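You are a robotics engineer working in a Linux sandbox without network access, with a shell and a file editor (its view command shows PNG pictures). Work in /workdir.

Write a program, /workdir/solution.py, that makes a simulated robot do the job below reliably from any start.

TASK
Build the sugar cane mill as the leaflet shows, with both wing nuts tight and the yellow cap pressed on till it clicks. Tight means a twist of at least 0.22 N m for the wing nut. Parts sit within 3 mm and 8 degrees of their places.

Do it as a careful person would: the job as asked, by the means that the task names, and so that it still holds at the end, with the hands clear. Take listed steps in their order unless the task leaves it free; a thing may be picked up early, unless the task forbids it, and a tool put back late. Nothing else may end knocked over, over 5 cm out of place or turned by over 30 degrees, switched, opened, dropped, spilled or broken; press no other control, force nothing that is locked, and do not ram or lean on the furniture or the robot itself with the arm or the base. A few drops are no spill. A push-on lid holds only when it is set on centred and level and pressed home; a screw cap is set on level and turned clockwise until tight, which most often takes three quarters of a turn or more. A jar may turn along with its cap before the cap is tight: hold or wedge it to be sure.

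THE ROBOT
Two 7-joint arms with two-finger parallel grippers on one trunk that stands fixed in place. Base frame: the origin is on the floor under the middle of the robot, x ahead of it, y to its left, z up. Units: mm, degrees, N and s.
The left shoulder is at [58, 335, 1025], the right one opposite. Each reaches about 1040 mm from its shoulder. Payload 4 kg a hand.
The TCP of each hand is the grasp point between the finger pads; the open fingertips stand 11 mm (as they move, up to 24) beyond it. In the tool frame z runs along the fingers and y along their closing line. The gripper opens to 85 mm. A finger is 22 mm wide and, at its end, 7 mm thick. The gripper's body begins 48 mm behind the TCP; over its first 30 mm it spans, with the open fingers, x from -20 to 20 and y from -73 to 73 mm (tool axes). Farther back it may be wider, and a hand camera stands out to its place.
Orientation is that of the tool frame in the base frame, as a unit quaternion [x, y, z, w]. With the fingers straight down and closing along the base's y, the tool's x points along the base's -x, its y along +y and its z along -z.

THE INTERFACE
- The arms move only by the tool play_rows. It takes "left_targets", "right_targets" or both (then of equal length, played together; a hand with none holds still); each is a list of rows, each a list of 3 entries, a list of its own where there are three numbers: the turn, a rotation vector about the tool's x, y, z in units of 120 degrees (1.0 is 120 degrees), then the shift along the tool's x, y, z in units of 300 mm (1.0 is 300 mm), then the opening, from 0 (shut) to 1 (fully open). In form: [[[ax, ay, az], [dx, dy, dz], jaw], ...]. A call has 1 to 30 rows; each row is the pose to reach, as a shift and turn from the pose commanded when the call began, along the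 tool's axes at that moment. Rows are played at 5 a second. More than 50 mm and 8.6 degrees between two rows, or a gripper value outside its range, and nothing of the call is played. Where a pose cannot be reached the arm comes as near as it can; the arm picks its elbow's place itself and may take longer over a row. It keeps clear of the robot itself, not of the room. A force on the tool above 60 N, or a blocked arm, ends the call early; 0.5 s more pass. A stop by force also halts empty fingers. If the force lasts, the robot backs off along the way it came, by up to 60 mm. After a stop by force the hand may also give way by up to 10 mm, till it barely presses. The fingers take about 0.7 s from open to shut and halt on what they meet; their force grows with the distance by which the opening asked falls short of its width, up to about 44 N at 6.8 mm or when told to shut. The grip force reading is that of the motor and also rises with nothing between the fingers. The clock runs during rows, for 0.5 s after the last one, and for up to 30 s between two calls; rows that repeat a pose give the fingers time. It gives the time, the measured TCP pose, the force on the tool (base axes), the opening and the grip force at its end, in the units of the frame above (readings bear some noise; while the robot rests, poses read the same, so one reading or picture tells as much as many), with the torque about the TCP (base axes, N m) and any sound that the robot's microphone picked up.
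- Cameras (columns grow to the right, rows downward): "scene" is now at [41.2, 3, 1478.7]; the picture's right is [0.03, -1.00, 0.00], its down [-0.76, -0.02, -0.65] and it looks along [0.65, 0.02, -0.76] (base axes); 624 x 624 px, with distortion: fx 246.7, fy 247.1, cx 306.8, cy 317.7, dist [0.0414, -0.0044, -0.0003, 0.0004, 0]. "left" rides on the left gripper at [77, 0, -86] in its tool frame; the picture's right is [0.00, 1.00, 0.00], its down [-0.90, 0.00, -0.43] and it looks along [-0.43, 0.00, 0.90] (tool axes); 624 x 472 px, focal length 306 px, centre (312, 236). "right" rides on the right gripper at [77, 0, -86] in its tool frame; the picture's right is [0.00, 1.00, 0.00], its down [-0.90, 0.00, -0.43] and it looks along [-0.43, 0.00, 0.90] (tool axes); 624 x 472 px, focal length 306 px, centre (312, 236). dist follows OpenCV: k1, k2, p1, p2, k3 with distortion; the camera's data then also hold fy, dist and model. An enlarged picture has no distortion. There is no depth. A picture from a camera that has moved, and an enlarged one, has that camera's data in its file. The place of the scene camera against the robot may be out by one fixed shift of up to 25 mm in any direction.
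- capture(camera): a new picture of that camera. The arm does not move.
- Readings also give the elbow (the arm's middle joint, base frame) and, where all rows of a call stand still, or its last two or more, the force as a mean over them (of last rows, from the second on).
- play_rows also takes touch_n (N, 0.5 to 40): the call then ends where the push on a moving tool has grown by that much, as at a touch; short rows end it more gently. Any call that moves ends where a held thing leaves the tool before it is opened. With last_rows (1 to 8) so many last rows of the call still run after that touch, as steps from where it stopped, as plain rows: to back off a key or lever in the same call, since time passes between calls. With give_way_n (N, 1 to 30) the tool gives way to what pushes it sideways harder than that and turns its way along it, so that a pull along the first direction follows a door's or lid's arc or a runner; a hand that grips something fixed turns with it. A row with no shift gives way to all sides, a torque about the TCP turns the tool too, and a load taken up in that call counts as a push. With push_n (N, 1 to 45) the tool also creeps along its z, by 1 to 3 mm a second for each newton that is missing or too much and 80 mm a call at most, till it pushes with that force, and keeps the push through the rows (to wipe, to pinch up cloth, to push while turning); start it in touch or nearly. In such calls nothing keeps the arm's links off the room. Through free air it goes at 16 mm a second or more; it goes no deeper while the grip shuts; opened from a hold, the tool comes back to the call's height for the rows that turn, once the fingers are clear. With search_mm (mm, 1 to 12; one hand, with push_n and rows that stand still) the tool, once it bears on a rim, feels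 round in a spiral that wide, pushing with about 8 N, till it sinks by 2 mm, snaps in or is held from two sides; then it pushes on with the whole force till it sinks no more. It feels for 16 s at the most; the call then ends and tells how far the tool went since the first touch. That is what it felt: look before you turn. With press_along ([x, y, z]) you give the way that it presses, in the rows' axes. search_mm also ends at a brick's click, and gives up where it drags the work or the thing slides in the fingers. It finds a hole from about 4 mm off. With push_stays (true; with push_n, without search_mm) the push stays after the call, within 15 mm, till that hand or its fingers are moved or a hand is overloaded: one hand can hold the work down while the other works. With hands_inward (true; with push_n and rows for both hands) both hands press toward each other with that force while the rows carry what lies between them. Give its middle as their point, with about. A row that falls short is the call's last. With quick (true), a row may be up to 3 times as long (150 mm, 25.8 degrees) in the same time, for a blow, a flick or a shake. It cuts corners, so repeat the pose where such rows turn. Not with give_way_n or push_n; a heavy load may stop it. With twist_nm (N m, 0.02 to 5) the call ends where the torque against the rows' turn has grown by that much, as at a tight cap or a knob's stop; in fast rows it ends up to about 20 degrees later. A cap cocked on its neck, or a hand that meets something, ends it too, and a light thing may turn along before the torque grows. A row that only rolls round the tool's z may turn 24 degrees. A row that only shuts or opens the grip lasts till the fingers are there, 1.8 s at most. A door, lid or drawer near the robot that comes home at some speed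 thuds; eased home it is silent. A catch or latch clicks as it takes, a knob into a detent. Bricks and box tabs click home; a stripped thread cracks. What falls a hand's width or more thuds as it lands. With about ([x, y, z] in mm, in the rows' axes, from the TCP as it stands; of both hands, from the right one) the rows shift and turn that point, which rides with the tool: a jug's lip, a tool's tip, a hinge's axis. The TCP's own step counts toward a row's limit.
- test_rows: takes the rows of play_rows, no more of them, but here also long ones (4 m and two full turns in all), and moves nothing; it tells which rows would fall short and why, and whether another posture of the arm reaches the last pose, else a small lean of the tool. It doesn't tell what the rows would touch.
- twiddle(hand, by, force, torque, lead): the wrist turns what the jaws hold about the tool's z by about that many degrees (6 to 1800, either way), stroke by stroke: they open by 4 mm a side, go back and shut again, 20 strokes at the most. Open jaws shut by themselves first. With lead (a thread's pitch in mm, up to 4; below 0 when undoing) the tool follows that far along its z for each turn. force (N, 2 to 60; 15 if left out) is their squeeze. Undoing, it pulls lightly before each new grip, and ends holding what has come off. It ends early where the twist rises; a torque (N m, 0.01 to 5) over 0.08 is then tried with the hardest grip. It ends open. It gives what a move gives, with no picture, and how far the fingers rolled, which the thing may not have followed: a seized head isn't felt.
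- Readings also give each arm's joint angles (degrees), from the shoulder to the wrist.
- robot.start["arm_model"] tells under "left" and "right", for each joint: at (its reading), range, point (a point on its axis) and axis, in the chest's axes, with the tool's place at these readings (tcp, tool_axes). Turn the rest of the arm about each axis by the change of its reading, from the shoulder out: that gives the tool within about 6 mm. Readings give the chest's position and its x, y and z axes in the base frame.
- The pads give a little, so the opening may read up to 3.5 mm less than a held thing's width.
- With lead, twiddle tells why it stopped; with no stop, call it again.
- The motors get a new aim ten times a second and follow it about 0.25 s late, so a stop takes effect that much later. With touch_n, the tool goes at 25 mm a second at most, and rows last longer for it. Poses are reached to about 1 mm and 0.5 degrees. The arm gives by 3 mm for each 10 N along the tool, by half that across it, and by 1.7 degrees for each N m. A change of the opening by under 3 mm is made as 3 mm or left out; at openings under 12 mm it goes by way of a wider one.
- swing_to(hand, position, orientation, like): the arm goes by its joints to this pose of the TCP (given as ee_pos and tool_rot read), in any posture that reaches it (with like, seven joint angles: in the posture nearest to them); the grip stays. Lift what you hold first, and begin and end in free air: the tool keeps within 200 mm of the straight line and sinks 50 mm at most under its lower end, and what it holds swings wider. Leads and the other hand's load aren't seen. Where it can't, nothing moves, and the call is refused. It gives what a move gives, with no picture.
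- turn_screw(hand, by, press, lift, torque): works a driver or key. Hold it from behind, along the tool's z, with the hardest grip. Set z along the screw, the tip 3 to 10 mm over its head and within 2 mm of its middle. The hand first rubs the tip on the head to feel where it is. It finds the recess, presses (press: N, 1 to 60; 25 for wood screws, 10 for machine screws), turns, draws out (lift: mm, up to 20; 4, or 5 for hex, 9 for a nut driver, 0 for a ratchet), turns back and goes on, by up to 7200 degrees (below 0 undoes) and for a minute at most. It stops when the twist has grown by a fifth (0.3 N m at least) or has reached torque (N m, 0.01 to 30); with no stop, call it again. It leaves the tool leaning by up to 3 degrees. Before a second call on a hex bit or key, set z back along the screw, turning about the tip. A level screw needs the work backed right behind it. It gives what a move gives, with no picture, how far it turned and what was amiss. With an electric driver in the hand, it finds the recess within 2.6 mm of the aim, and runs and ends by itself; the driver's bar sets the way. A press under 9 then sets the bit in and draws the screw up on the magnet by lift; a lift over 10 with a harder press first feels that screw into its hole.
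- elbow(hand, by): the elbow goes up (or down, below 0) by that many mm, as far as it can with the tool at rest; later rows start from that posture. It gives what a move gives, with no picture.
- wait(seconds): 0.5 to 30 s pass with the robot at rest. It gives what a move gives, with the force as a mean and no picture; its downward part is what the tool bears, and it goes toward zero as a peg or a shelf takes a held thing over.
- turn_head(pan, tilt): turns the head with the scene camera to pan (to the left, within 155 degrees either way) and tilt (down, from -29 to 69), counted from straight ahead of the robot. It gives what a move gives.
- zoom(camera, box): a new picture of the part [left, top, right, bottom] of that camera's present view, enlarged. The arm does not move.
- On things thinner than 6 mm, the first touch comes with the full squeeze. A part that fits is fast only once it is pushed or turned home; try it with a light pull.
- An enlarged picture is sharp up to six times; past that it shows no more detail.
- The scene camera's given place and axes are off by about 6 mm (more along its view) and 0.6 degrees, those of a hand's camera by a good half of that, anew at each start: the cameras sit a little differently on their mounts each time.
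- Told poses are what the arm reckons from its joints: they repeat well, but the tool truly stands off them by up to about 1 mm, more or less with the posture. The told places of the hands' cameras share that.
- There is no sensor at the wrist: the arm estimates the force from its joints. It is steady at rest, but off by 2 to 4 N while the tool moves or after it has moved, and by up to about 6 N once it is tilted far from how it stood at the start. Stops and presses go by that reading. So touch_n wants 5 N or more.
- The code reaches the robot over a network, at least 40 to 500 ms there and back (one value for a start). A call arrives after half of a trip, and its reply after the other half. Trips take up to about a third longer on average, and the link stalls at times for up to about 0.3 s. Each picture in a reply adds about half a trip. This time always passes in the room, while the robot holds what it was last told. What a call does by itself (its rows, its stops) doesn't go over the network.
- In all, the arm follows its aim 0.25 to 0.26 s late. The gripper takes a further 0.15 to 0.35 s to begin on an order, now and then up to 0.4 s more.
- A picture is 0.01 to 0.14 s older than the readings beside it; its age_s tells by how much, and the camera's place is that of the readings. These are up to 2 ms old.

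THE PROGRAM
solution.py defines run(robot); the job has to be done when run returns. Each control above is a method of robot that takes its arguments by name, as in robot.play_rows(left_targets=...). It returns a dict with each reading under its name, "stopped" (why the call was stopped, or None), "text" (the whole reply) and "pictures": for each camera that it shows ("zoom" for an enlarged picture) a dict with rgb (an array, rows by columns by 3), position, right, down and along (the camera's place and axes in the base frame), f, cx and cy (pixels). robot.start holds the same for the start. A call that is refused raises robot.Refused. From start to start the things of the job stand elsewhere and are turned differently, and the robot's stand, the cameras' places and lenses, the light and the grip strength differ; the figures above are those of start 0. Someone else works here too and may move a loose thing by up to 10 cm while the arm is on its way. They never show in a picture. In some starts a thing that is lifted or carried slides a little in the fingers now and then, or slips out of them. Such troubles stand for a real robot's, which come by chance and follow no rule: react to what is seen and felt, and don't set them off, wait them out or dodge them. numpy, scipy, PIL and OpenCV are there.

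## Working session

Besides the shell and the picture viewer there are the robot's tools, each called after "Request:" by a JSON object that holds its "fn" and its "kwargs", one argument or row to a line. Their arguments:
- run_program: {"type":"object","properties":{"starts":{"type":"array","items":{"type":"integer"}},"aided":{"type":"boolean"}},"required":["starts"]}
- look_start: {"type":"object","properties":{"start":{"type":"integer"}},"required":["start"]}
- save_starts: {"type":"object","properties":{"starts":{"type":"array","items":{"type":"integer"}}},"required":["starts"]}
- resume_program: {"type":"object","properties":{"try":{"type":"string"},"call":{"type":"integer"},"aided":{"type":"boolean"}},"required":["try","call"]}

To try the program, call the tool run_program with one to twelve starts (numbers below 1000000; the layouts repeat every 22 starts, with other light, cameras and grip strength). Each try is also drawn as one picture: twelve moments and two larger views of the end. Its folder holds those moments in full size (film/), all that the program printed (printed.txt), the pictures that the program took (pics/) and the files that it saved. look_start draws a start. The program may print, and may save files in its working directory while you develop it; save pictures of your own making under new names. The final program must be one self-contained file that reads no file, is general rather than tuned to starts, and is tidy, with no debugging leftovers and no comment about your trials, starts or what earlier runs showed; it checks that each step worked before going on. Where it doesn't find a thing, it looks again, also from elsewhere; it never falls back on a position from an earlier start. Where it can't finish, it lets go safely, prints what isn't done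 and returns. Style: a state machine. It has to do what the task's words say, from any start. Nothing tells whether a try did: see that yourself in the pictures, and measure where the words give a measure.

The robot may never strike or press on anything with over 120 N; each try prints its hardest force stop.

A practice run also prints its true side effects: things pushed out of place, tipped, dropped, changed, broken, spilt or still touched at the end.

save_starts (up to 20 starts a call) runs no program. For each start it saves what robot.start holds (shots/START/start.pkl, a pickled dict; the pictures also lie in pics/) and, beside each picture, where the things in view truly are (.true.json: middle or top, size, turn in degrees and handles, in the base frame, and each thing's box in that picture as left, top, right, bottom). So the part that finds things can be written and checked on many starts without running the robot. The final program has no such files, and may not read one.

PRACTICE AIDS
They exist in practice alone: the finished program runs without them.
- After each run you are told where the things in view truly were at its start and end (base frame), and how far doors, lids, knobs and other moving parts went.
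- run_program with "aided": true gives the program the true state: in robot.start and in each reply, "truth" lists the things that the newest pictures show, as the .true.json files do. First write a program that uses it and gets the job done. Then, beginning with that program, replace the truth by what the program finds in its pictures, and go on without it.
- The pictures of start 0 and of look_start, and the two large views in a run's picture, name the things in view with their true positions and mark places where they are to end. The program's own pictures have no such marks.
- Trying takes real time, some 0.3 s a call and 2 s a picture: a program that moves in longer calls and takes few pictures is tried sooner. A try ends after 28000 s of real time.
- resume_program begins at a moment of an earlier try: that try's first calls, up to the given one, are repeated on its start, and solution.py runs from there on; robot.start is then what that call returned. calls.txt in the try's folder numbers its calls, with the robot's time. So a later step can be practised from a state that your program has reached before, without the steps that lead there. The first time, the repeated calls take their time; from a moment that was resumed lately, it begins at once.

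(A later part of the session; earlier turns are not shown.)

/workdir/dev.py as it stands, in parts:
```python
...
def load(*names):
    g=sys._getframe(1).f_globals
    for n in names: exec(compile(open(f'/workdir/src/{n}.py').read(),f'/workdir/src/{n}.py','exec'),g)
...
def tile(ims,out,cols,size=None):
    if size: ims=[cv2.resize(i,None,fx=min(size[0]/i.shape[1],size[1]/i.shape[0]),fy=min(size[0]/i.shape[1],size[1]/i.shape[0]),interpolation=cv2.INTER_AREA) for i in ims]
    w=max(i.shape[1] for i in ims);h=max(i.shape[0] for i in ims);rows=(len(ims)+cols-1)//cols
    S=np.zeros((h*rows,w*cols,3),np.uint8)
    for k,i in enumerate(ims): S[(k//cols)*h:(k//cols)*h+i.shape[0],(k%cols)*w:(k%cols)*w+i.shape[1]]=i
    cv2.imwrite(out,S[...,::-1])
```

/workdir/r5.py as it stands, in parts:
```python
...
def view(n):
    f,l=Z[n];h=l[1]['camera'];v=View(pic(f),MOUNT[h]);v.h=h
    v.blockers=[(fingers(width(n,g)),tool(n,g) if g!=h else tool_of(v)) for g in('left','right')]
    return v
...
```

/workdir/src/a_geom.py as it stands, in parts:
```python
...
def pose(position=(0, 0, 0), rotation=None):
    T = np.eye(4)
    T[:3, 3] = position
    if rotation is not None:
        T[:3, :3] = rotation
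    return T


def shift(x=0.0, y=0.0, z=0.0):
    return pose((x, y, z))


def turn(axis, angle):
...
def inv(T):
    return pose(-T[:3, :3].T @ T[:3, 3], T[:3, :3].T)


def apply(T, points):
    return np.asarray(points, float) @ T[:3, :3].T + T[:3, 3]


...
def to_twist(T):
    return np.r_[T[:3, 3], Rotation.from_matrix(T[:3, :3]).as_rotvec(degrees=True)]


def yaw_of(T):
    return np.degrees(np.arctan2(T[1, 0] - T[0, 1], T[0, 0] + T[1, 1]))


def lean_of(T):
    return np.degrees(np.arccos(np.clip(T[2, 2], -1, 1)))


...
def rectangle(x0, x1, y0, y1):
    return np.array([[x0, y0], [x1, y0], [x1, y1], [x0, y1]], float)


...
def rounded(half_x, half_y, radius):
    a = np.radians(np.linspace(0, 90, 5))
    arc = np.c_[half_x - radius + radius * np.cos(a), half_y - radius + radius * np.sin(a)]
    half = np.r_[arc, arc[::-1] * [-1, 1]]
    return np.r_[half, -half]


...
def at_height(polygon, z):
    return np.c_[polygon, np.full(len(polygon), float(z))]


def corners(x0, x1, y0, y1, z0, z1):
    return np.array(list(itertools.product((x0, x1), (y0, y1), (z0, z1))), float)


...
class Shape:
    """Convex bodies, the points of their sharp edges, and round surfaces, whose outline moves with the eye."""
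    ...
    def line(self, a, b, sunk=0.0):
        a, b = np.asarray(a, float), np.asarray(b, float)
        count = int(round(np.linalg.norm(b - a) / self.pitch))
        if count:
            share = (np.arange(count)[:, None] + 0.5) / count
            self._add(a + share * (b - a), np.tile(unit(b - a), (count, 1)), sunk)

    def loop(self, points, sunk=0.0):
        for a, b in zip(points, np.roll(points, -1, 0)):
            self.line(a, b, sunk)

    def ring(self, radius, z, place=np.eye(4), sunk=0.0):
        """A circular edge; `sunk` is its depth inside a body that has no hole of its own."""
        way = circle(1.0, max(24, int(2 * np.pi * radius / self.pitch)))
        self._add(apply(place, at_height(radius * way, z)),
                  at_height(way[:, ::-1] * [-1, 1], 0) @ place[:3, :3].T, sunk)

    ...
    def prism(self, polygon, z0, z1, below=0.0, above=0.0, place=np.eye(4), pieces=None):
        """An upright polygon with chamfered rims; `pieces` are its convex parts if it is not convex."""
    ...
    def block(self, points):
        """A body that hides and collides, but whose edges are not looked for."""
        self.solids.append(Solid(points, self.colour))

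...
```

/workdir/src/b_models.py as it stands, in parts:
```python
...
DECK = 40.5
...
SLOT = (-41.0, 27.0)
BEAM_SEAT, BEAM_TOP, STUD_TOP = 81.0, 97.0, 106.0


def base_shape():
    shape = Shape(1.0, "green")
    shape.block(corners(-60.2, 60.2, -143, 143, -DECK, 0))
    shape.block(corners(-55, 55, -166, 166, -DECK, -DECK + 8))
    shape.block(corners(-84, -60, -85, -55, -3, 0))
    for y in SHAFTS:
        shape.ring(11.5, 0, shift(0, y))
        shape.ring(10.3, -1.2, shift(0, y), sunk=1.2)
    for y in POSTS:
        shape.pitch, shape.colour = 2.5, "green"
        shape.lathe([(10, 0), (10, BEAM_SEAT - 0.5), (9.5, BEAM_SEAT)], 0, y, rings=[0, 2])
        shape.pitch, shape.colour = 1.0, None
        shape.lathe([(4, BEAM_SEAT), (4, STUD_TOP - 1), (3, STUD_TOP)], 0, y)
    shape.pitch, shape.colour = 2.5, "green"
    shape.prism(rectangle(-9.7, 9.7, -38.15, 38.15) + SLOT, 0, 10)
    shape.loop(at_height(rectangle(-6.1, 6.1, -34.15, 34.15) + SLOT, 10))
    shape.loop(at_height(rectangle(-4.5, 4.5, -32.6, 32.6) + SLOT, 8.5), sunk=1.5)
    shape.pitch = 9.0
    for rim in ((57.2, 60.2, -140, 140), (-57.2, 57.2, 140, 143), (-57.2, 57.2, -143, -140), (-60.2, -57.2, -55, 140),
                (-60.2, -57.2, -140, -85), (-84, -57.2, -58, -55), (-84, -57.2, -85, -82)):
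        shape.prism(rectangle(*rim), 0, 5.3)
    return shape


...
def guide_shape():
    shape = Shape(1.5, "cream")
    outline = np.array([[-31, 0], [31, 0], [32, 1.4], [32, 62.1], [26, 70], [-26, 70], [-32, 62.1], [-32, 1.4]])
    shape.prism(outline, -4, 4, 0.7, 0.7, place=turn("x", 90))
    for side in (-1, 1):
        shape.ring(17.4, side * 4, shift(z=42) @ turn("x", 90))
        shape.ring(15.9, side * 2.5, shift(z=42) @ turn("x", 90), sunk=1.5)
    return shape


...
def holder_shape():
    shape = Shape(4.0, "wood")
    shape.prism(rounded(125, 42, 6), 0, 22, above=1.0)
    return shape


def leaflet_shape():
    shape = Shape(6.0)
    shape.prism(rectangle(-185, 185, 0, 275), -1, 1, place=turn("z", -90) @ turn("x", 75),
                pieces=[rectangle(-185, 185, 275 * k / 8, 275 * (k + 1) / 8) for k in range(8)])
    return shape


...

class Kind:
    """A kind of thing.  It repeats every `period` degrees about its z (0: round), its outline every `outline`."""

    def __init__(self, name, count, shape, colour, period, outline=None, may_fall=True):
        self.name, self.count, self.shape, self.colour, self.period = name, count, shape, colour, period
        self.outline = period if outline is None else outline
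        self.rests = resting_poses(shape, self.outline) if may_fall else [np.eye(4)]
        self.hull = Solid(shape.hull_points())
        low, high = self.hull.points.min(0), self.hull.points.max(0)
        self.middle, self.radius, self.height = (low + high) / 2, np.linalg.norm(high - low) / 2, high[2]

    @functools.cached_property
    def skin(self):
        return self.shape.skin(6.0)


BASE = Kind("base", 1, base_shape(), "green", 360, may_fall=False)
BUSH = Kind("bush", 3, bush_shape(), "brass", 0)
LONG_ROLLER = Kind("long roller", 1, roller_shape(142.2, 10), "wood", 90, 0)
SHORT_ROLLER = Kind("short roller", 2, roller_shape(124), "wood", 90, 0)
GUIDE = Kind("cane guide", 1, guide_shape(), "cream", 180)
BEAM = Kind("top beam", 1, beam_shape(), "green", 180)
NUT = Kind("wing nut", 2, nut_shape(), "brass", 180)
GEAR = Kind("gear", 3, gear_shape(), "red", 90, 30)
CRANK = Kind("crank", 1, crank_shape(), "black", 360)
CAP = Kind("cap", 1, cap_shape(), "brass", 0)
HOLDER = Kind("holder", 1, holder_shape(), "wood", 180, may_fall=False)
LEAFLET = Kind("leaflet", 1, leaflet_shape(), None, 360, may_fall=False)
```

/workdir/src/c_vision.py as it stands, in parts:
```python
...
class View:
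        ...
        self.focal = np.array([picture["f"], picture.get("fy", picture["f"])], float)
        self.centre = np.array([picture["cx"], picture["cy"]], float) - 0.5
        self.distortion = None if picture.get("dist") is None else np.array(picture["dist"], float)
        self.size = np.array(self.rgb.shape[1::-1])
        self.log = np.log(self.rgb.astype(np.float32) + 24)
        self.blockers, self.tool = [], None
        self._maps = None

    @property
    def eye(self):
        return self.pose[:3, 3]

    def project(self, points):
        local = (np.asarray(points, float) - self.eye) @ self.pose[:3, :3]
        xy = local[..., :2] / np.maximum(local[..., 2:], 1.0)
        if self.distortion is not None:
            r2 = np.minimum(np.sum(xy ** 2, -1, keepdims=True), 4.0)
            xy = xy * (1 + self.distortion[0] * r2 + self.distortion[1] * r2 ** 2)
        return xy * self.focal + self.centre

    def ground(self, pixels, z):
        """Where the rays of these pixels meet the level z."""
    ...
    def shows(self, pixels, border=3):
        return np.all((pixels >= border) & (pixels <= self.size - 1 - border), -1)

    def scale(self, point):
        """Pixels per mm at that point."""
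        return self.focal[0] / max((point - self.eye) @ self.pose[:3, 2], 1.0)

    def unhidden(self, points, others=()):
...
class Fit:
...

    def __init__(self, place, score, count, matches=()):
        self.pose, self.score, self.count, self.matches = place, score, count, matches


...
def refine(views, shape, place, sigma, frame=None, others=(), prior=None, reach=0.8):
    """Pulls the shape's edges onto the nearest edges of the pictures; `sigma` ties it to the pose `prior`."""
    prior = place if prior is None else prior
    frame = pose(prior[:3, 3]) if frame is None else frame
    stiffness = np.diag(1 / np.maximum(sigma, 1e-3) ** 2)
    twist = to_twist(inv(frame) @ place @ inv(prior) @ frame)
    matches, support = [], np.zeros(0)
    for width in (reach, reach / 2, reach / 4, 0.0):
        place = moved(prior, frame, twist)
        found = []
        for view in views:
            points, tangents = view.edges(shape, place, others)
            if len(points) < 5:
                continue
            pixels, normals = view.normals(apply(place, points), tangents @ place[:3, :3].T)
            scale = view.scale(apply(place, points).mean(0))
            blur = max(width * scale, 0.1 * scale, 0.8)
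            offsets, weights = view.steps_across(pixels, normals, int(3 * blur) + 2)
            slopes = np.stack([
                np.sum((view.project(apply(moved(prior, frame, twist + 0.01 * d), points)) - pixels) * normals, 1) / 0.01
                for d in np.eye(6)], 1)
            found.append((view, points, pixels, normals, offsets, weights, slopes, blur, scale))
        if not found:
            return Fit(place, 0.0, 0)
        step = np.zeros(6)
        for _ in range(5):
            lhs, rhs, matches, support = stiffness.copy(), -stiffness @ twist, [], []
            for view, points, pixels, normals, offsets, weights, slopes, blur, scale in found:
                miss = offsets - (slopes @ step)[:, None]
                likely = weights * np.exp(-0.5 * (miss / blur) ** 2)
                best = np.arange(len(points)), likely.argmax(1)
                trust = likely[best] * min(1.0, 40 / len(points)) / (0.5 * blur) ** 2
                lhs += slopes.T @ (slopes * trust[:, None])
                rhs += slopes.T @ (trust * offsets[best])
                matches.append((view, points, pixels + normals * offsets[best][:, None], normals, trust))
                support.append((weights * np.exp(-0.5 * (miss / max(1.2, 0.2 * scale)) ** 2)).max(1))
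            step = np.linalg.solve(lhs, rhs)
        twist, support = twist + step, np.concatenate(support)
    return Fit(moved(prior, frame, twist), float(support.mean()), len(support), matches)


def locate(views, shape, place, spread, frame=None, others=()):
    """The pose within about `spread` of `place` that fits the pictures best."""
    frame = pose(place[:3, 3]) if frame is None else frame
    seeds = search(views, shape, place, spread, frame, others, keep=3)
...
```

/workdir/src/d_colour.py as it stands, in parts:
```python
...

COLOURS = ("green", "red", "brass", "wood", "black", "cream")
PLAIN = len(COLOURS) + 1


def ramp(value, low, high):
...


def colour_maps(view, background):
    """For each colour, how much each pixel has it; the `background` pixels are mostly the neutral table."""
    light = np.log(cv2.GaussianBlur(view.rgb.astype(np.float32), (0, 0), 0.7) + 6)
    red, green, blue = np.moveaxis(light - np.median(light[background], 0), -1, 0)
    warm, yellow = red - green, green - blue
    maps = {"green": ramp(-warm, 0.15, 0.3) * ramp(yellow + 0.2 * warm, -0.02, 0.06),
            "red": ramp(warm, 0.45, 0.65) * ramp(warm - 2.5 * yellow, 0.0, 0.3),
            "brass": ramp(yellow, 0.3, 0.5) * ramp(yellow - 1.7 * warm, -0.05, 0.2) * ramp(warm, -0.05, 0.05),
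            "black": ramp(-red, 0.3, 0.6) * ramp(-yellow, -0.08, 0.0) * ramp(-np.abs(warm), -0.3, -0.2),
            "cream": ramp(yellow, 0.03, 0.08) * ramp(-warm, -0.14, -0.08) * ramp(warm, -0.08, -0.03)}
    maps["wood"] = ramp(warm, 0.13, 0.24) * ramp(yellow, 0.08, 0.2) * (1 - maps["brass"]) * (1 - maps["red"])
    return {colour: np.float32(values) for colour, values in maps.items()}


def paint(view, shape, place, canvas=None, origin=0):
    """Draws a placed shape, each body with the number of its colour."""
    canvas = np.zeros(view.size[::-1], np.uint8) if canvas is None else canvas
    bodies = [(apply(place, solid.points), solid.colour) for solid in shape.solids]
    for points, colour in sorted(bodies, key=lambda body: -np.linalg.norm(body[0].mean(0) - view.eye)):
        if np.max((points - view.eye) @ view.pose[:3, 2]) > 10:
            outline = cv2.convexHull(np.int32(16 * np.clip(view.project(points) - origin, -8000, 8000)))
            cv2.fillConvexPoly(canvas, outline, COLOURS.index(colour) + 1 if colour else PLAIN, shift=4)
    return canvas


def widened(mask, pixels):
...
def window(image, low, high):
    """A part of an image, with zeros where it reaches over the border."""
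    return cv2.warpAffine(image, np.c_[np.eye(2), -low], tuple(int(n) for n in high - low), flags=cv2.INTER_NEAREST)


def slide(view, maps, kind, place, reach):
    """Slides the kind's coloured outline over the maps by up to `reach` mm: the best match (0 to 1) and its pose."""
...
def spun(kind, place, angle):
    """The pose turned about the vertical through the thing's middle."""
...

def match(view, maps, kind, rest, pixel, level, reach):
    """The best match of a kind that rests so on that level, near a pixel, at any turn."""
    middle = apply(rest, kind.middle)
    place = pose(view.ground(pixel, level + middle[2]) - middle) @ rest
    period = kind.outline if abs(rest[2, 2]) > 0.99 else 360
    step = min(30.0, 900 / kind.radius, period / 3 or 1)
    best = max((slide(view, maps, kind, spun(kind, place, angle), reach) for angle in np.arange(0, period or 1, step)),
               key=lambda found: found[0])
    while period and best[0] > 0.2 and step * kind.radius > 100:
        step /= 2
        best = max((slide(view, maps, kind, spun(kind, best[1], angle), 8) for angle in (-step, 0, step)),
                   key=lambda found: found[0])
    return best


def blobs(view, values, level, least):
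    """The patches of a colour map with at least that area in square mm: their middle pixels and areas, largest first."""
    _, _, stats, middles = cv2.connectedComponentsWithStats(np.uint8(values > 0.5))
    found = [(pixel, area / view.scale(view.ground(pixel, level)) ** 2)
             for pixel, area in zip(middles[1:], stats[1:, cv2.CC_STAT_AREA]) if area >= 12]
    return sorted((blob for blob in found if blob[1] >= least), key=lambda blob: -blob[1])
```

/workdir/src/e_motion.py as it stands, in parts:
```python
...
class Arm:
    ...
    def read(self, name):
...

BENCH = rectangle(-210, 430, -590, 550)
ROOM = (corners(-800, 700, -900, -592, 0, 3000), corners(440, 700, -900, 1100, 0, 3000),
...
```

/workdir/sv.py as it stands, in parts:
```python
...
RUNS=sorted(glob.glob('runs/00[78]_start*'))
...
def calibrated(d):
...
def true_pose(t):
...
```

```bash
cd /workdir && python - <<'E'
import re
s=open('src/b_models.py').read()
s=s.replace('''    shape = Shape(4.0, "wood")
    shape.prism(rounded(125, 42, 6), 0, 22, above=1.0)
    return shape
''','''    shape = Shape(3.0, "wood")
    shape.prism(rounded(125, 42, 4.6), 0, 22, above=1.0)
    shape.pitch = 1.0
    for x in HOLDER_HOLES:
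        shape.ring(7.8, 22, shift(x))
    return shape
''')
s=s.replace('''    shape.prism(rectangle(-185, 185, 0, 275), -1, 1, place=turn("z", -90) @ turn("x", 75),
                pieces=[rectangle(-185, 185, 275 * k / 8, 275 * (k + 1) / 8) for k in range(8)])
''','''    leaning = turn("z", -90) @ turn("x", 60)
    shape.loop(apply(leaning, at_height(rectangle(-210, 210, 0, 300), 0)))
    for low in range(0, 300, 30):
        shape.block(apply(leaning, corners(-210, 210, low, low + 30, -3, 0)))
''')
s=s.replace("corners(-55, 55, -166, 166, -DECK, -DECK + 8)","corners(-58, 58, -168, 168, -DECK, -DECK + 9)")
s=s.replace("BEAM_SEAT, BEAM_TOP, STUD_TOP = 81.0, 97.0, 106.0\n","BEAM_SEAT, BEAM_TOP, STUD_TOP = 81.0, 97.0, 106.0\nHOLDER_HOLES, HOLDER_SLOT = (-97.3, -22.6, 52.0), shift(110, 0, 4) @ turn(\"z\", 90)\n")
s=s.replace('holder_shape(), "wood", 180, may_fall=False)','holder_shape(), "wood", 360, 180, may_fall=False)')
open('src/b_models.py','w').write(s)
s=open('src/e_motion.py').read()
s=s.replace("BENCH = rectangle(-210, 430, -590, 550)","BENCH = rectangle(-210, 480, -596, 596)")
open('src/e_motion.py','w').write(s)
E
cat > s5.py <<'E'
from sv import *
S={}
def grid(v): return np.stack(np.meshgrid(*map(np.arange,v.size)),-1)
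for d in RUNS:
    vs,mill,tr=calibrated(d);items=[true_pose(t) for t in tr if t['tilt']<10]+[(BASE,mill)]
    for v in vs[3:]:
        lab=np.zeros(v.size[::-1],np.uint8);kd=np.zeros_like(lab)
        its=sorted(items,key=lambda it:-np.linalg.norm(it[1][:3,3]-v.eye)+1e3*(it[0] is GUIDE))
        for k,p in its:
            c=paint(v,k.shape,p);lab[c>0]=c[c>0];kd[c>0]=1+(k is CAP)
        hid=np.zeros_like(lab)
        for s,p in v.blockers: paint(v,s,p,hid)
        hid=widened(hid>0,8)
        g=apply(inv(mill),v.ground(grid(v),720));bg=(g[...,0]>-200)&(g[...,0]<160)&(abs(g[...,1])<590)&~widened(lab>0,2)&~hid
        light=np.log(cv2.GaussianBlur(v.rgb.astype(np.float32),(0,0),0.7)+6);r,gr,b=np.moveaxis(light-np.median(light[bg],0),-1,0)
        F=np.stack([r-gr,gr-b,gr],-1)
        cam='hand' if v.tool is not None else 'scene'
        S.setdefault((cam,'table'),[]).append(F[bg][::7])
        for n,c in enumerate(COLOURS,1):
            for kk in(1,2):
                m=(cv2.erode(np.uint8((lab==n)&(kd==kk)),np.ones((3,3)))>0)&~hid;
                S.setdefault((cam,c if kk==1 else 'cap'),[]).append(F[m])
cols={'table':(150,150,150),'green':(0,200,0),'red':(255,0,0),'brass':(255,255,0),'cap':(0,255,255),'wood':(255,128,0),'black':(80,80,255),'cream':(255,255,255)}
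ims=[]
for cam in('scene','hand'):
  for ax in(0,1):
    im=np.zeros((560,700,3),np.uint8)
    def px(F): return (np.c_[(F[:,0]+0.8)*300,560-(F[:,1]+0.4)*230] if ax==0 else np.c_[(F[:,2]+2.4)*220,560-(F[:,1]+0.4)*230]).astype(int)
    for c in cols:
        F=np.vstack(S[cam,c]);F=F[np.random.default_rng(0).permutation(len(F))[:30000 if c=='table' else 5000]];u=np.clip(px(F),0,[699,559]);im[u[:,1],u[:,0]]=cols[c]
    for a in np.arange(-2.4,2,0.4):
        u=px(np.array([[a,a,a]]))[0];cv2.putText(im,'%.1f'%a,(int(u[0]),555),0,0.4,(255,0,255));cv2.putText(im,'%.1f'%a,(0,int(u[1])),0,0.4,(255,0,255));cv2.line(im,(int(u[0]),0),(int(u[0]),560),(50,0,50));cv2.line(im,(0,int(u[1])),(700,int(u[1])),(50,0,50))
    ims.append(im)
tile(ims,'v/s.png',2)
E
python s5.py
```

```text
(no output)
```

View /workdir/v/s.png

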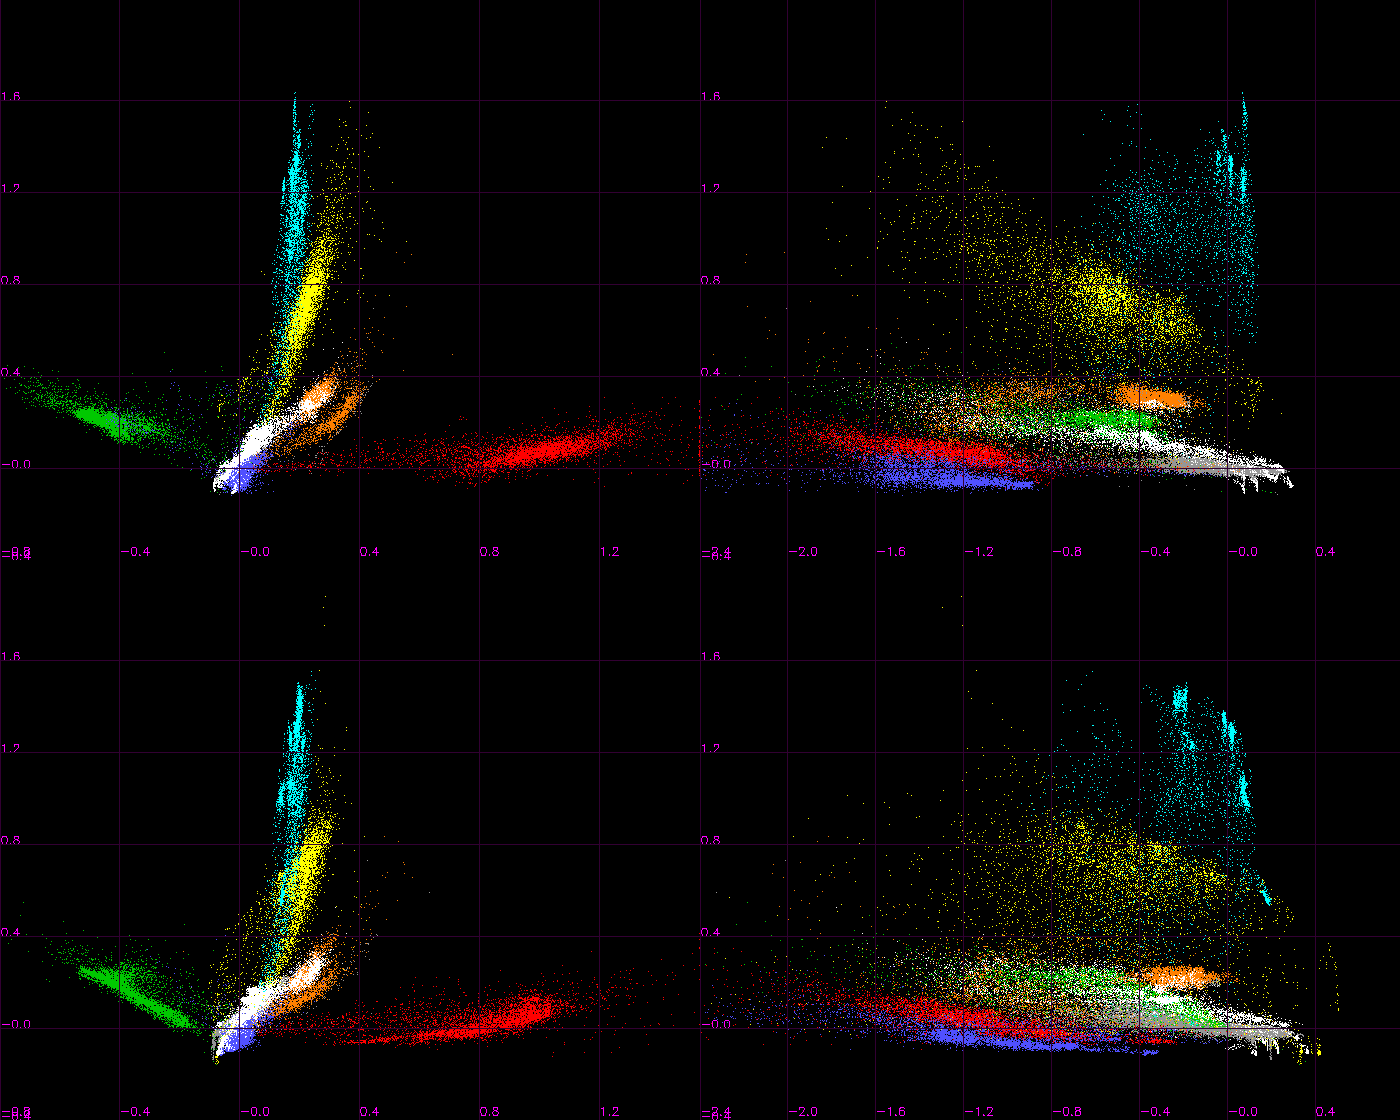

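```bash
cd /workdir && cat > s6.py <<'E'
from sv import *
import time
L={}
for d in RUNS:
    vs,mill,tr=calibrated(d);v=vs[2];t=time.time();mill=shift(*mill[:3,3])@turn('z',yaw_of(mill))
    fits=[locate([v],LEAFLET.shape,mill@shift(240,y,-DECK),[60,45,1,0.2,0.2,20]) for y in range(-160,161,80)]
    f=max(fits,key=lambda f:f.score);L[d]=f.pose
    print(d,[round(f.score,2) for f in fits],to_twist(inv(mill)@f.pose).round(1),round(time.time()-t,1))
pickle.dump(L,open('leaf.pkl','wb'))
s=pickle.load(open('shots/0/start.pkl','rb'));print([j['range'] for j in s['arm_model']['left']['joints']] if 'joints' in s['arm_model']['left'] else s['arm_model']['left'])
for k in(BUSH,LONG_ROLLER,SHORT_ROLLER,GUIDE,BEAM,NUT,GEAR,CRANK,CAP): print(k.name,[round(lean_of(r)) for r in k.rests])
E
python s6.py
```

```text
runs/007_start16 [0.67, 0.89, 0.68, 0.57, 0.7] [203.9 -73.3 -36.1  -0.1  -0.1  -1.3] 1.2
runs/007_start6 [0.47, 0.47, 0.61, 0.95, 0.65] [215.4  79.9 -36.8  -0.1  -0.1  -0.9] 1.3
runs/008_start0 [0.63, 0.51, 0.77, 0.62, 0.52] [243.   -7.2 -37.2   0.   -0.1 -10.6] 1.3
runs/008_start10 [0.77, 0.7, 0.58, 0.54, 0.47] [ 188.8 -188.9  -36.5    0.1   -0.1  -15. ] 1.3
runs/008_start15 [0.92, 0.92, 0.63, 0.55, 0.49] [ 244.1 -118.5  -37.2   -0.1   -0.1    8.9] 1.2
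runs/008_start2 [0.69, 0.91, 0.6, 0.52, 0.48] [245.3 -77.1 -37.5   0.   -0.1  -4.8] 1.2
runs/008_start3 [0.49, 0.65, 0.9, 0.9, 0.58] [247.2  40.  -36.2  -0.   -0.2   3.4] 1.3
runs/008_start5 [0.5, 0.65, 0.91, 0.65, 0.61] [238.6  20.5 -36.8  -0.   -0.1  10.6] 1.3
{'at': [-16.2, 23.11, -60.72, 83.72, 20.12, 84.8, 135.73], 'range': [[-175.0, 175.0], [-126.0, 126.0], [-175.0, 175.0], [2.0, 145.0], [-175.0, 175.0], [-117.0, 117.0], [-175.0, 175.0]], 'point': [[60.0, 330.0, -128.4], [58.5, 335.2, 0.0], [136.0, 364.3, 193.5], [211.3, 382.9, 389.2], [355.7, 233.5, 372.6], [431.1, 159.7, 363.0], [431.1, 159.5, 195.6]], 'axis': [[0.0, 0.0, -1.0], [-0.279, 0.9603, 0.0], [0.3769, 0.1095, 0.9197], [0.6339, 0.6935, -0.3424], [0.7125, -0.6958, -0.0902], [0.6987, 0.7154, 0.0003], [0.0005, -0.0001, -1.0]], 'slides': [False, False, False, False, False, False, False], 'tcp': [431.1, 159.5, 53.5], 'tool_axes': [[-1.0, 0.0009, -0.0005], [0.0009, 1.0, -0.0001], [0.0005, -0.0001, -1.0]]}
bush [0, 90, 64, 180]
long roller [0, 90]
short roller [0, 90, 180]
cane guide [0, 90, 90, 180]
top beam [0, 90, 180]
wing nut [0, 90, 90, 90, 90, 131, 180]
gear [0, 90, 180]
crank [0, 86, 86]
cap [0, 90, 180]
```

```bash
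cd /workdir && python - <<'E'
s=open('src/b_models.py').read()
s=s.replace('leaning = turn("z", -90) @ turn("x", 60)','leaning = shift(z=3.7) @ turn("z", -90) @ turn("x", 60)')
open('src/b_models.py','w').write(s)
s=open('src/d_colour.py').read()
a=s.index('def colour_maps');b=s.index('def paint')
s=s[:a]+'''def colour_maps(view, background):
    """For each colour, how much each pixel has it; the `background` pixels are mostly the neutral table."""
    light = np.log(cv2.GaussianBlur(view.rgb.astype(np.float32), (0, 0), 0.7) + 6)
    neutral = np.median(light[background if background.sum() > 500 else np.ones_like(background)], 0)
    red, green, blue = np.moveaxis(light - neutral, -1, 0)
    warm, yellow = red - green, green - blue
    maps = {"green": ramp(-warm, 0.1, 0.24) * ramp(yellow, -0.08, 0.0),
            "red": ramp(warm, 0.3, 0.55) * ramp(warm - 2.5 * yellow, 0.1, 0.35),
            "brass": ramp(yellow, 0.22, 0.42) * ramp(yellow - 1.5 * warm, -0.02, 0.16) * ramp(warm, -0.1, -0.02),
            "black": ramp(-red, 0.4, 0.75) * ramp(-yellow, -0.1, -0.03) * ramp(-np.abs(warm), -0.22, -0.14)}
    maps["wood"] = ramp(warm, 0.1, 0.21) * ramp(yellow, 0.04, 0.12) * (1 - maps["brass"]) * (1 - maps["red"])
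    return {colour: np.float32(values) for colour, values in maps.items()}


'''+s[b:]
s=s.replace('COLOURS = ("green", "red", "brass", "wood", "black", "cream")','COLOURS = ("green", "red", "wood", "brass", "black")')
s=s.replace("PLAIN = len(COLOURS) + 1\n","PLAIN = len(COLOURS) + 1\nUNSEEN = 0.45\n")
s=s.replace('''    """A part of an image, with zeros where it reaches over the border."""
    return cv2.warpAffine(image, np.c_[np.eye(2), -low], tuple(int(n) for n in high - low), flags=cv2.INTER_NEAREST)''','''    """A part of a colour map, which may reach over its border."""
    size = tuple(int(n) for n in high - low)
    return cv2.warpAffine(image, np.c_[np.eye(2), -low], size, flags=cv2.INTER_NEAREST, borderValue=UNSEEN)''')
a=s.index('def match(');b=s.index('def blobs')
s=s[:a]+'''def match(view, maps, kind, rest, pixel, level, reach):
    """The best matches of a kind that rests so on that level, near a pixel: one for each way round that it may lie."""
    middle = apply(rest, kind.middle)
    place = pose(view.ground(pixel, level + middle[2]) - middle) @ rest
    upright = abs(rest[2, 2]) > 0.99
    period = kind.outline if upright else 360
    step = min(30.0, 900 / kind.radius, period / 3 or 1)

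    def best_of(place, angles, reach):
        return max((slide(view, maps, kind, spun(kind, place, angle), reach) for angle in angles), key=lambda m: m[0])

    best = best_of(place, np.arange(0, period or 1, step), reach)
    while period and best[0] > 0.2 and step * kind.radius > 100:
        step /= 2
        best = best_of(best[1], (-step, 0, step), 8)
    others = [180] if not upright else np.arange(period, kind.period, period) if period else []
    return [best] + [best_of(best[1], [angle], reach) for angle in others]


'''+s[b:]
open('src/d_colour.py','w').write(s)
s=open('src/b_models.py').read()
s=s.replace('Shape(1.5, "cream")','Shape(1.5)').replace('guide_shape(), "cream", 180','guide_shape(), None, 180')
s=s.replace('''class Kind:''','''class Kind:''')
open('src/b_models.py','w').write(s)
s=open('src/c_vision.py').read()
s=s.replace('''        self.pose, self.score, self.count, self.matches = place, score, count, matches
''','''        self.pose, self.score, self.count = place, score, count

    @property
    def evidence(self):
        """Ranks different shapes: edges that are there count for a fit, and missing ones against it."""
        return (self.score - 0.45) * self.count
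''').replace("def __init__(self, place, score, count, matches=()):","def __init__(self, place, score, count):")
s=s.replace("    matches, support = [], np.zeros(0)\n","    support = np.zeros(0)\n").replace("lhs, rhs, matches, support = stiffness.copy(), -stiffness @ twist, [], []","lhs, rhs, support = stiffness.copy(), -stiffness @ twist, []")
s=s.replace("                matches.append((view, points, pixels + normals * offsets[best][:, None], normals, trust))\n","")
s=s.replace("len(support), matches)","len(support))")
s=s.replace("found.append((view, points, pixels, normals, offsets, weights, slopes, blur, scale))","found.append((offsets, weights, slopes, blur, scale))").replace("for view, points, pixels, normals, offsets, weights, slopes, blur, scale in found:","for offsets, weights, slopes, blur, scale in found:")
s=s.replace("best = np.arange(len(points)), likely.argmax(1)","best = np.arange(len(miss)), likely.argmax(1)").replace("min(1.0, 40 / len(points))","min(1.0, 40 / len(miss))")
s=s.replace('''    @property
    def eye(self):''','''    @property
    def pixels(self):
        return np.stack(np.meshgrid(*map(np.arange, self.size)), -1)

    @property
    def eye(self):''')
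open('src/c_vision.py','w').write(s)
E
cp src/c_vision.py /tmp/c_new.py
cat > src/f_bench.py <<'E'


# ------------------------------------------------------------------ what stands on the bench

PARTS = (BUSH, LONG_ROLLER, SHORT_ROLLER, GUIDE, BEAM, NUT, GEAR, CRANK, CAP)


class Thing:
    """A thing at its last seen pose; `seat` is its place in the mill once it is mounted."""

    def __init__(self, kind, place):
        self.kind, self.pose, self.seat = kind, place, None

    @property
    def middle(self):
        return apply(self.pose, self.kind.middle)

    @property
    def body(self):
        return self.kind.shape, self.pose


class Bench:
    """The mill's base, the leaflet, and the things that have been found so far."""

    def __init__(self, mill):
        self.mill, self.fixtures, self.things = mill, [], []

    @property
    def level(self):
        return self.mill[2, 3] - DECK

    def loose(self, kind=None):
        return [thing for thing in self.things if thing.seat is None and kind in (None, thing.kind)]

    def missing(self):
        return [kind for kind in PARTS + (HOLDER,) if sum(thing.kind is kind for thing in self.things) < kind.count]

    def bodies(self, *without):
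        return [(BASE.shape, self.mill)] + self.fixtures + [thing.body for thing in self.things if thing not in without]

    def holds(self, points, margin=0.0):
        local = apply(inv(self.mill), points)[..., :2]
        return np.all((local > BENCH.min(0) + margin) & (local < BENCH.max(0) - margin), -1)

    def maps(self, view, bodies):
        """The colour maps of the bench, without these bodies."""
        covered = np.zeros(view.size[::-1], np.uint8)
        for shape, place in list(bodies) + view.blockers:
            paint(view, shape, place, covered)
        covered = widened(covered, 2.5 * view.scale(view.ground(view.size / 2, self.level)))
        table = self.holds(view.ground(view.pixels, self.level))
        unseen = covered | ~(table | self.holds(view.ground(view.pixels, self.level + 40)))
        return {colour: np.where(unseen, np.float32(UNSEEN), values)
                for colour, values in colour_maps(view, table & ~covered).items()}

    def share_seen(self, view, thing):
        points = apply(thing.pose, thing.kind.skin[::1 + len(thing.kind.skin) // 80])
        return np.mean(view.shows(view.project(points)) & view.unhidden(points, self.bodies(thing)))

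    def fit(self, view, kind, place, others, reach):
        """Fits a thing that keeps resting as it does."""
        swing = 45 if kind.outline != kind.period and not kind.outline and place[2, 2] > 0.99 else 2 + 60 * reach / kind.radius
        return locate([view], kind.shape, place, [reach, reach, 1.0, 0.4, 0.4, swing], pose(apply(place, kind.middle)), others)

    def identify(self, view, maps, pixel, kinds, others):
        """Which of these kinds, in which pose, makes the patch of colour at this pixel."""
        guesses = [(score, kind, place) for kind in kinds for rest in kind.rests
                   for score, place in match(view, maps, kind, rest, pixel, self.level, 0.6 * kind.radius)]
        guesses.sort(key=lambda guess: -guess[0])
        found = []
        for score, kind, place in guesses[:6]:
            if score > max(0.3, guesses[0][0] - 0.2):
                fit = self.fit(view, kind, place, others, 3.0)
                found.append((fit.evidence, score, kind, fit))
        return sorted(found, key=lambda entry: -entry[0])
E
cat > s7.py <<'E'
from sv import *
load('f_bench')
import time
L=pickle.load(open('leaf.pkl','rb'))
for d in RUNS[int(sys.argv[1]):int(sys.argv[2])]:
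    vs,mill,tr=calibrated(d);B=Bench(shift(*mill[:3,3])@turn('z',yaw_of(mill)));B.fixtures=[(LEAFLET.shape,shift(z=-3.7)@L[d])]
    T=[true_pose(t) for t in tr];print(d)
    for v in (vs[3],vs[4],vs[5],vs[7]):
        t=time.time();maps=B.maps(v,B.bodies())
        for c in COLOURS:
            for px,area in blobs(v,maps[c],B.level+15,100):
                g=v.ground(px,B.level+15);k,p=min(T,key=lambda kp:np.linalg.norm(v.project(apply(kp[1],kp[0].middle))-px))
                dist=np.linalg.norm(v.project(apply(p,k.middle))-px)/v.scale(g)
                r=B.identify(v,maps,px,[q for q in PARTS+(HOLDER,) if q.colour==c],B.bodies())
                ok=r and r[0][2] is k and np.linalg.norm(apply(r[0][3].pose,k.middle)-apply(p,k.middle))<6 and abs(lean_of(p)-lean_of(r[0][3].pose))%180<5
                print('ok ' if ok else '-- ' if not r else 'BAD',v.tag,c,int(area),k.name,int(dist),'|',' ; '.join(f'{e[2].name[:5]}{lean_of(e[3].pose):.0f} c{e[1]:.2f} e{e[3].score:.2f} v{e[0]:.0f}' for e in r[:2]))
        print(round(time.time()-t,1))
E
python s7.py 2 3
```

```text
runs/008_start0
ok  stile green 8431 top beam 10 | top b0 c0.72 e0.93 v291 ; top b180 c0.72 e0.93 v290
ok  stile red 2027 gear 3 | gear0 c0.90 e0.86 v371 ; gear0 c0.90 e0.84 v349
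ok  stile red 1967 gear 4 | gear0 c0.89 e0.86 v365 ; gear0 c0.89 e0.84 v353
ok  stile red 1878 gear 4 | gear0 c0.89 e0.86 v367 ; gear0 c0.89 e0.85 v357
BAD stile wood 891 crank 40 | long 1 c0.32 e0.47 v5 ; long 90 c0.38 e0.45 v-0
ok  stile brass 783 bush 3 | bush0 c0.90 e0.88 v246 ; bush90 c0.89 e0.73 v164
ok  stile brass 732 bush 2 | bush0 c0.89 e0.87 v236 ; bush90 c0.89 e0.73 v164
ok  stile brass 594 cap 0 | cap0 c0.92 e0.81 v128 ; cap180 c0.92 e0.73 v127
--  stile black 5913 cap 156 | 
ok  stile black 1981 crank 14 | crank0 c0.75 e0.82 v213
--  stile black 131 bush 103 | 
21.4
BAD stile green 9783 short roller 113 | top b180 c0.37 e0.39 v-46 ; top b0 c0.37 e0.39 v-47
--  stile green 2273 top beam 97 | 
BAD stile wood 18482 wing nut 107 | holde0 c0.89 e0.89 v337 ; holde0 c0.89 e0.77 v244
ok  stile wood 2302 short roller 21 | short0 c0.84 e0.79 v226 ; long 0 c0.82 e0.65 v157
ok  stile wood 2025 short roller 21 | short0 c0.84 e0.85 v263 ; long 0 c0.83 e0.69 v193
ok  stile wood 1239 long roller 36 | long 0 c0.56 e0.83 v305 ; short0 c0.55 e0.78 v220
BAD stile wood 910 crank 40 | short90 c0.45 e0.43 v-12 ; long 90 c0.47 e0.37 v-29
BAD stile wood 579 short roller 278 | short90 c0.33 e0.25 v-79 ; long 90 c0.32 e0.19 v-138
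BAD stile wood 516 bush 231 | short90 c0.31 e0.28 v-70 ; long 90 c0.31 e0.29 v-84
BAD stile wood 490 bush 289 | short90 c0.31 e0.27 v-76 ; short90 c0.32 e0.22 v-152
BAD stile wood 452 bush 229 | long 90 c0.30 e0.61 v39 ; short90 c0.30 e0.45 v-0
BAD stile wood 363 bush 253 | short90 c0.32 e0.27 v-75 ; long 90 c0.30 e0.25 v-108
ok  stile brass 567 bush 5 | bush0 c0.73 e0.78 v193 ; bush90 c0.69 e0.72 v154
ok  stile brass 475 wing nut 0 | wing 0 c0.82 e0.80 v223 ; wing 90 c0.79 e0.75 v196
ok  stile brass 421 wing nut 0 | wing 0 c0.83 e0.86 v256 ; bush64 c0.66 e0.66 v118
--  stile black 711 short roller 185 | 
ok  stile black 604 crank 37 | crank0 c0.50 e0.70 v55 ; crank87 c0.42 e0.61 v28
BAD stile black 182 cane guide 34 | crank86 c0.35 e0.41 v-24 ; crank87 c0.33 e0.39 v-32
--  stile black 164 short roller 174 | 
BAD stile black 120 long roller 60 | crank1 c0.46 e0.52 v38 ; crank86 c0.31 e0.51 v18
--  stile black 119 short roller 108 | 
--  stile black 102 short roller 233 | 
28.7
BAD tile green 3966 top beam 90 | top b180 c0.37 e0.81 v95 ; top b0 c0.37 e0.81 v94
--  tile green 1975 short roller 200 | 
BAD tile wood 11576 wing nut 116 | holde0 c0.48 e0.86 v275 ; holde0 c0.48 e0.72 v178
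ok  tile wood 1020 long roller 34 | long 0 c0.70 e0.82 v297 ; short0 c0.71 e0.78 v218
BAD tile wood 1018 crank 43 | long 0 c0.54 e0.48 v21
BAD tile wood 965 cane guide 31 | holde0 c0.48 e0.86 v275 ; holde0 c0.48 e0.72 v178
ok  tile wood 108 short roller 27 | short0 c0.35 e0.87 v285 ; long 0 c0.36 e0.72 v226
ok  tile brass 691 bush 3 | bush0 c0.79 e0.85 v196 ; bush180 c0.82 e0.67 v133
ok  tile brass 352 wing nut 1 | wing 0 c0.68 e0.87 v216 ; wing 180 c0.62 e0.73 v156
ok  tile black 878 crank 34 | crank1 c0.49 e0.78 v77 ; crank86 c0.31 e0.70 v19
--  tile black 643 wing nut 67 | 
--  tile black 480 long roller 62 | 
--  tile black 144 short roller 19 | 
--  tile black 117 top beam 115 | 
--  tile black 106 short roller 45 | 
12.8
ok  tile green 10595 top beam 16 | top b0 c0.79 e0.84 v237 ; top b180 c0.79 e0.83 v235
ok  tile red 2419 gear 1 | gear0 c0.88 e0.82 v330 ; gear0 c0.88 e0.79 v310
ok  tile red 2111 gear 2 | gear0 c0.87 e0.84 v350 ; gear0 c0.87 e0.81 v328
ok  tile red 2010 gear 2 | gear0 c0.83 e0.82 v329 ; gear0 c0.83 e0.79 v306
--  tile wood 1025 crank 51 | 
ok  tile brass 682 bush 2 | bush0 c0.81 e0.86 v203 ; bush180 c0.84 e0.72 v163
BAD tile brass 592 cap 2 | cap180 c0.91 e0.71 v111 ; cap0 c0.94 e0.74 v95
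ok  tile brass 571 bush 1 | bush0 c0.73 e0.83 v185 ; bush180 c0.75 e0.69 v146
BAD tile black 4189 cap 156 | crank86 c0.34 e0.43 v-12 ; crank86 c0.32 e0.42 v-20
ok  tile black 288 crank 7 | crank0 c0.55 e0.83 v229
ok  tile black 260 crank 66 | crank0 c0.55 e0.83 v229
--  tile black 131 top beam 73 | 
ok  tile black 117 crank 51 | crank0 c0.55 e0.83 v228
18.5
```

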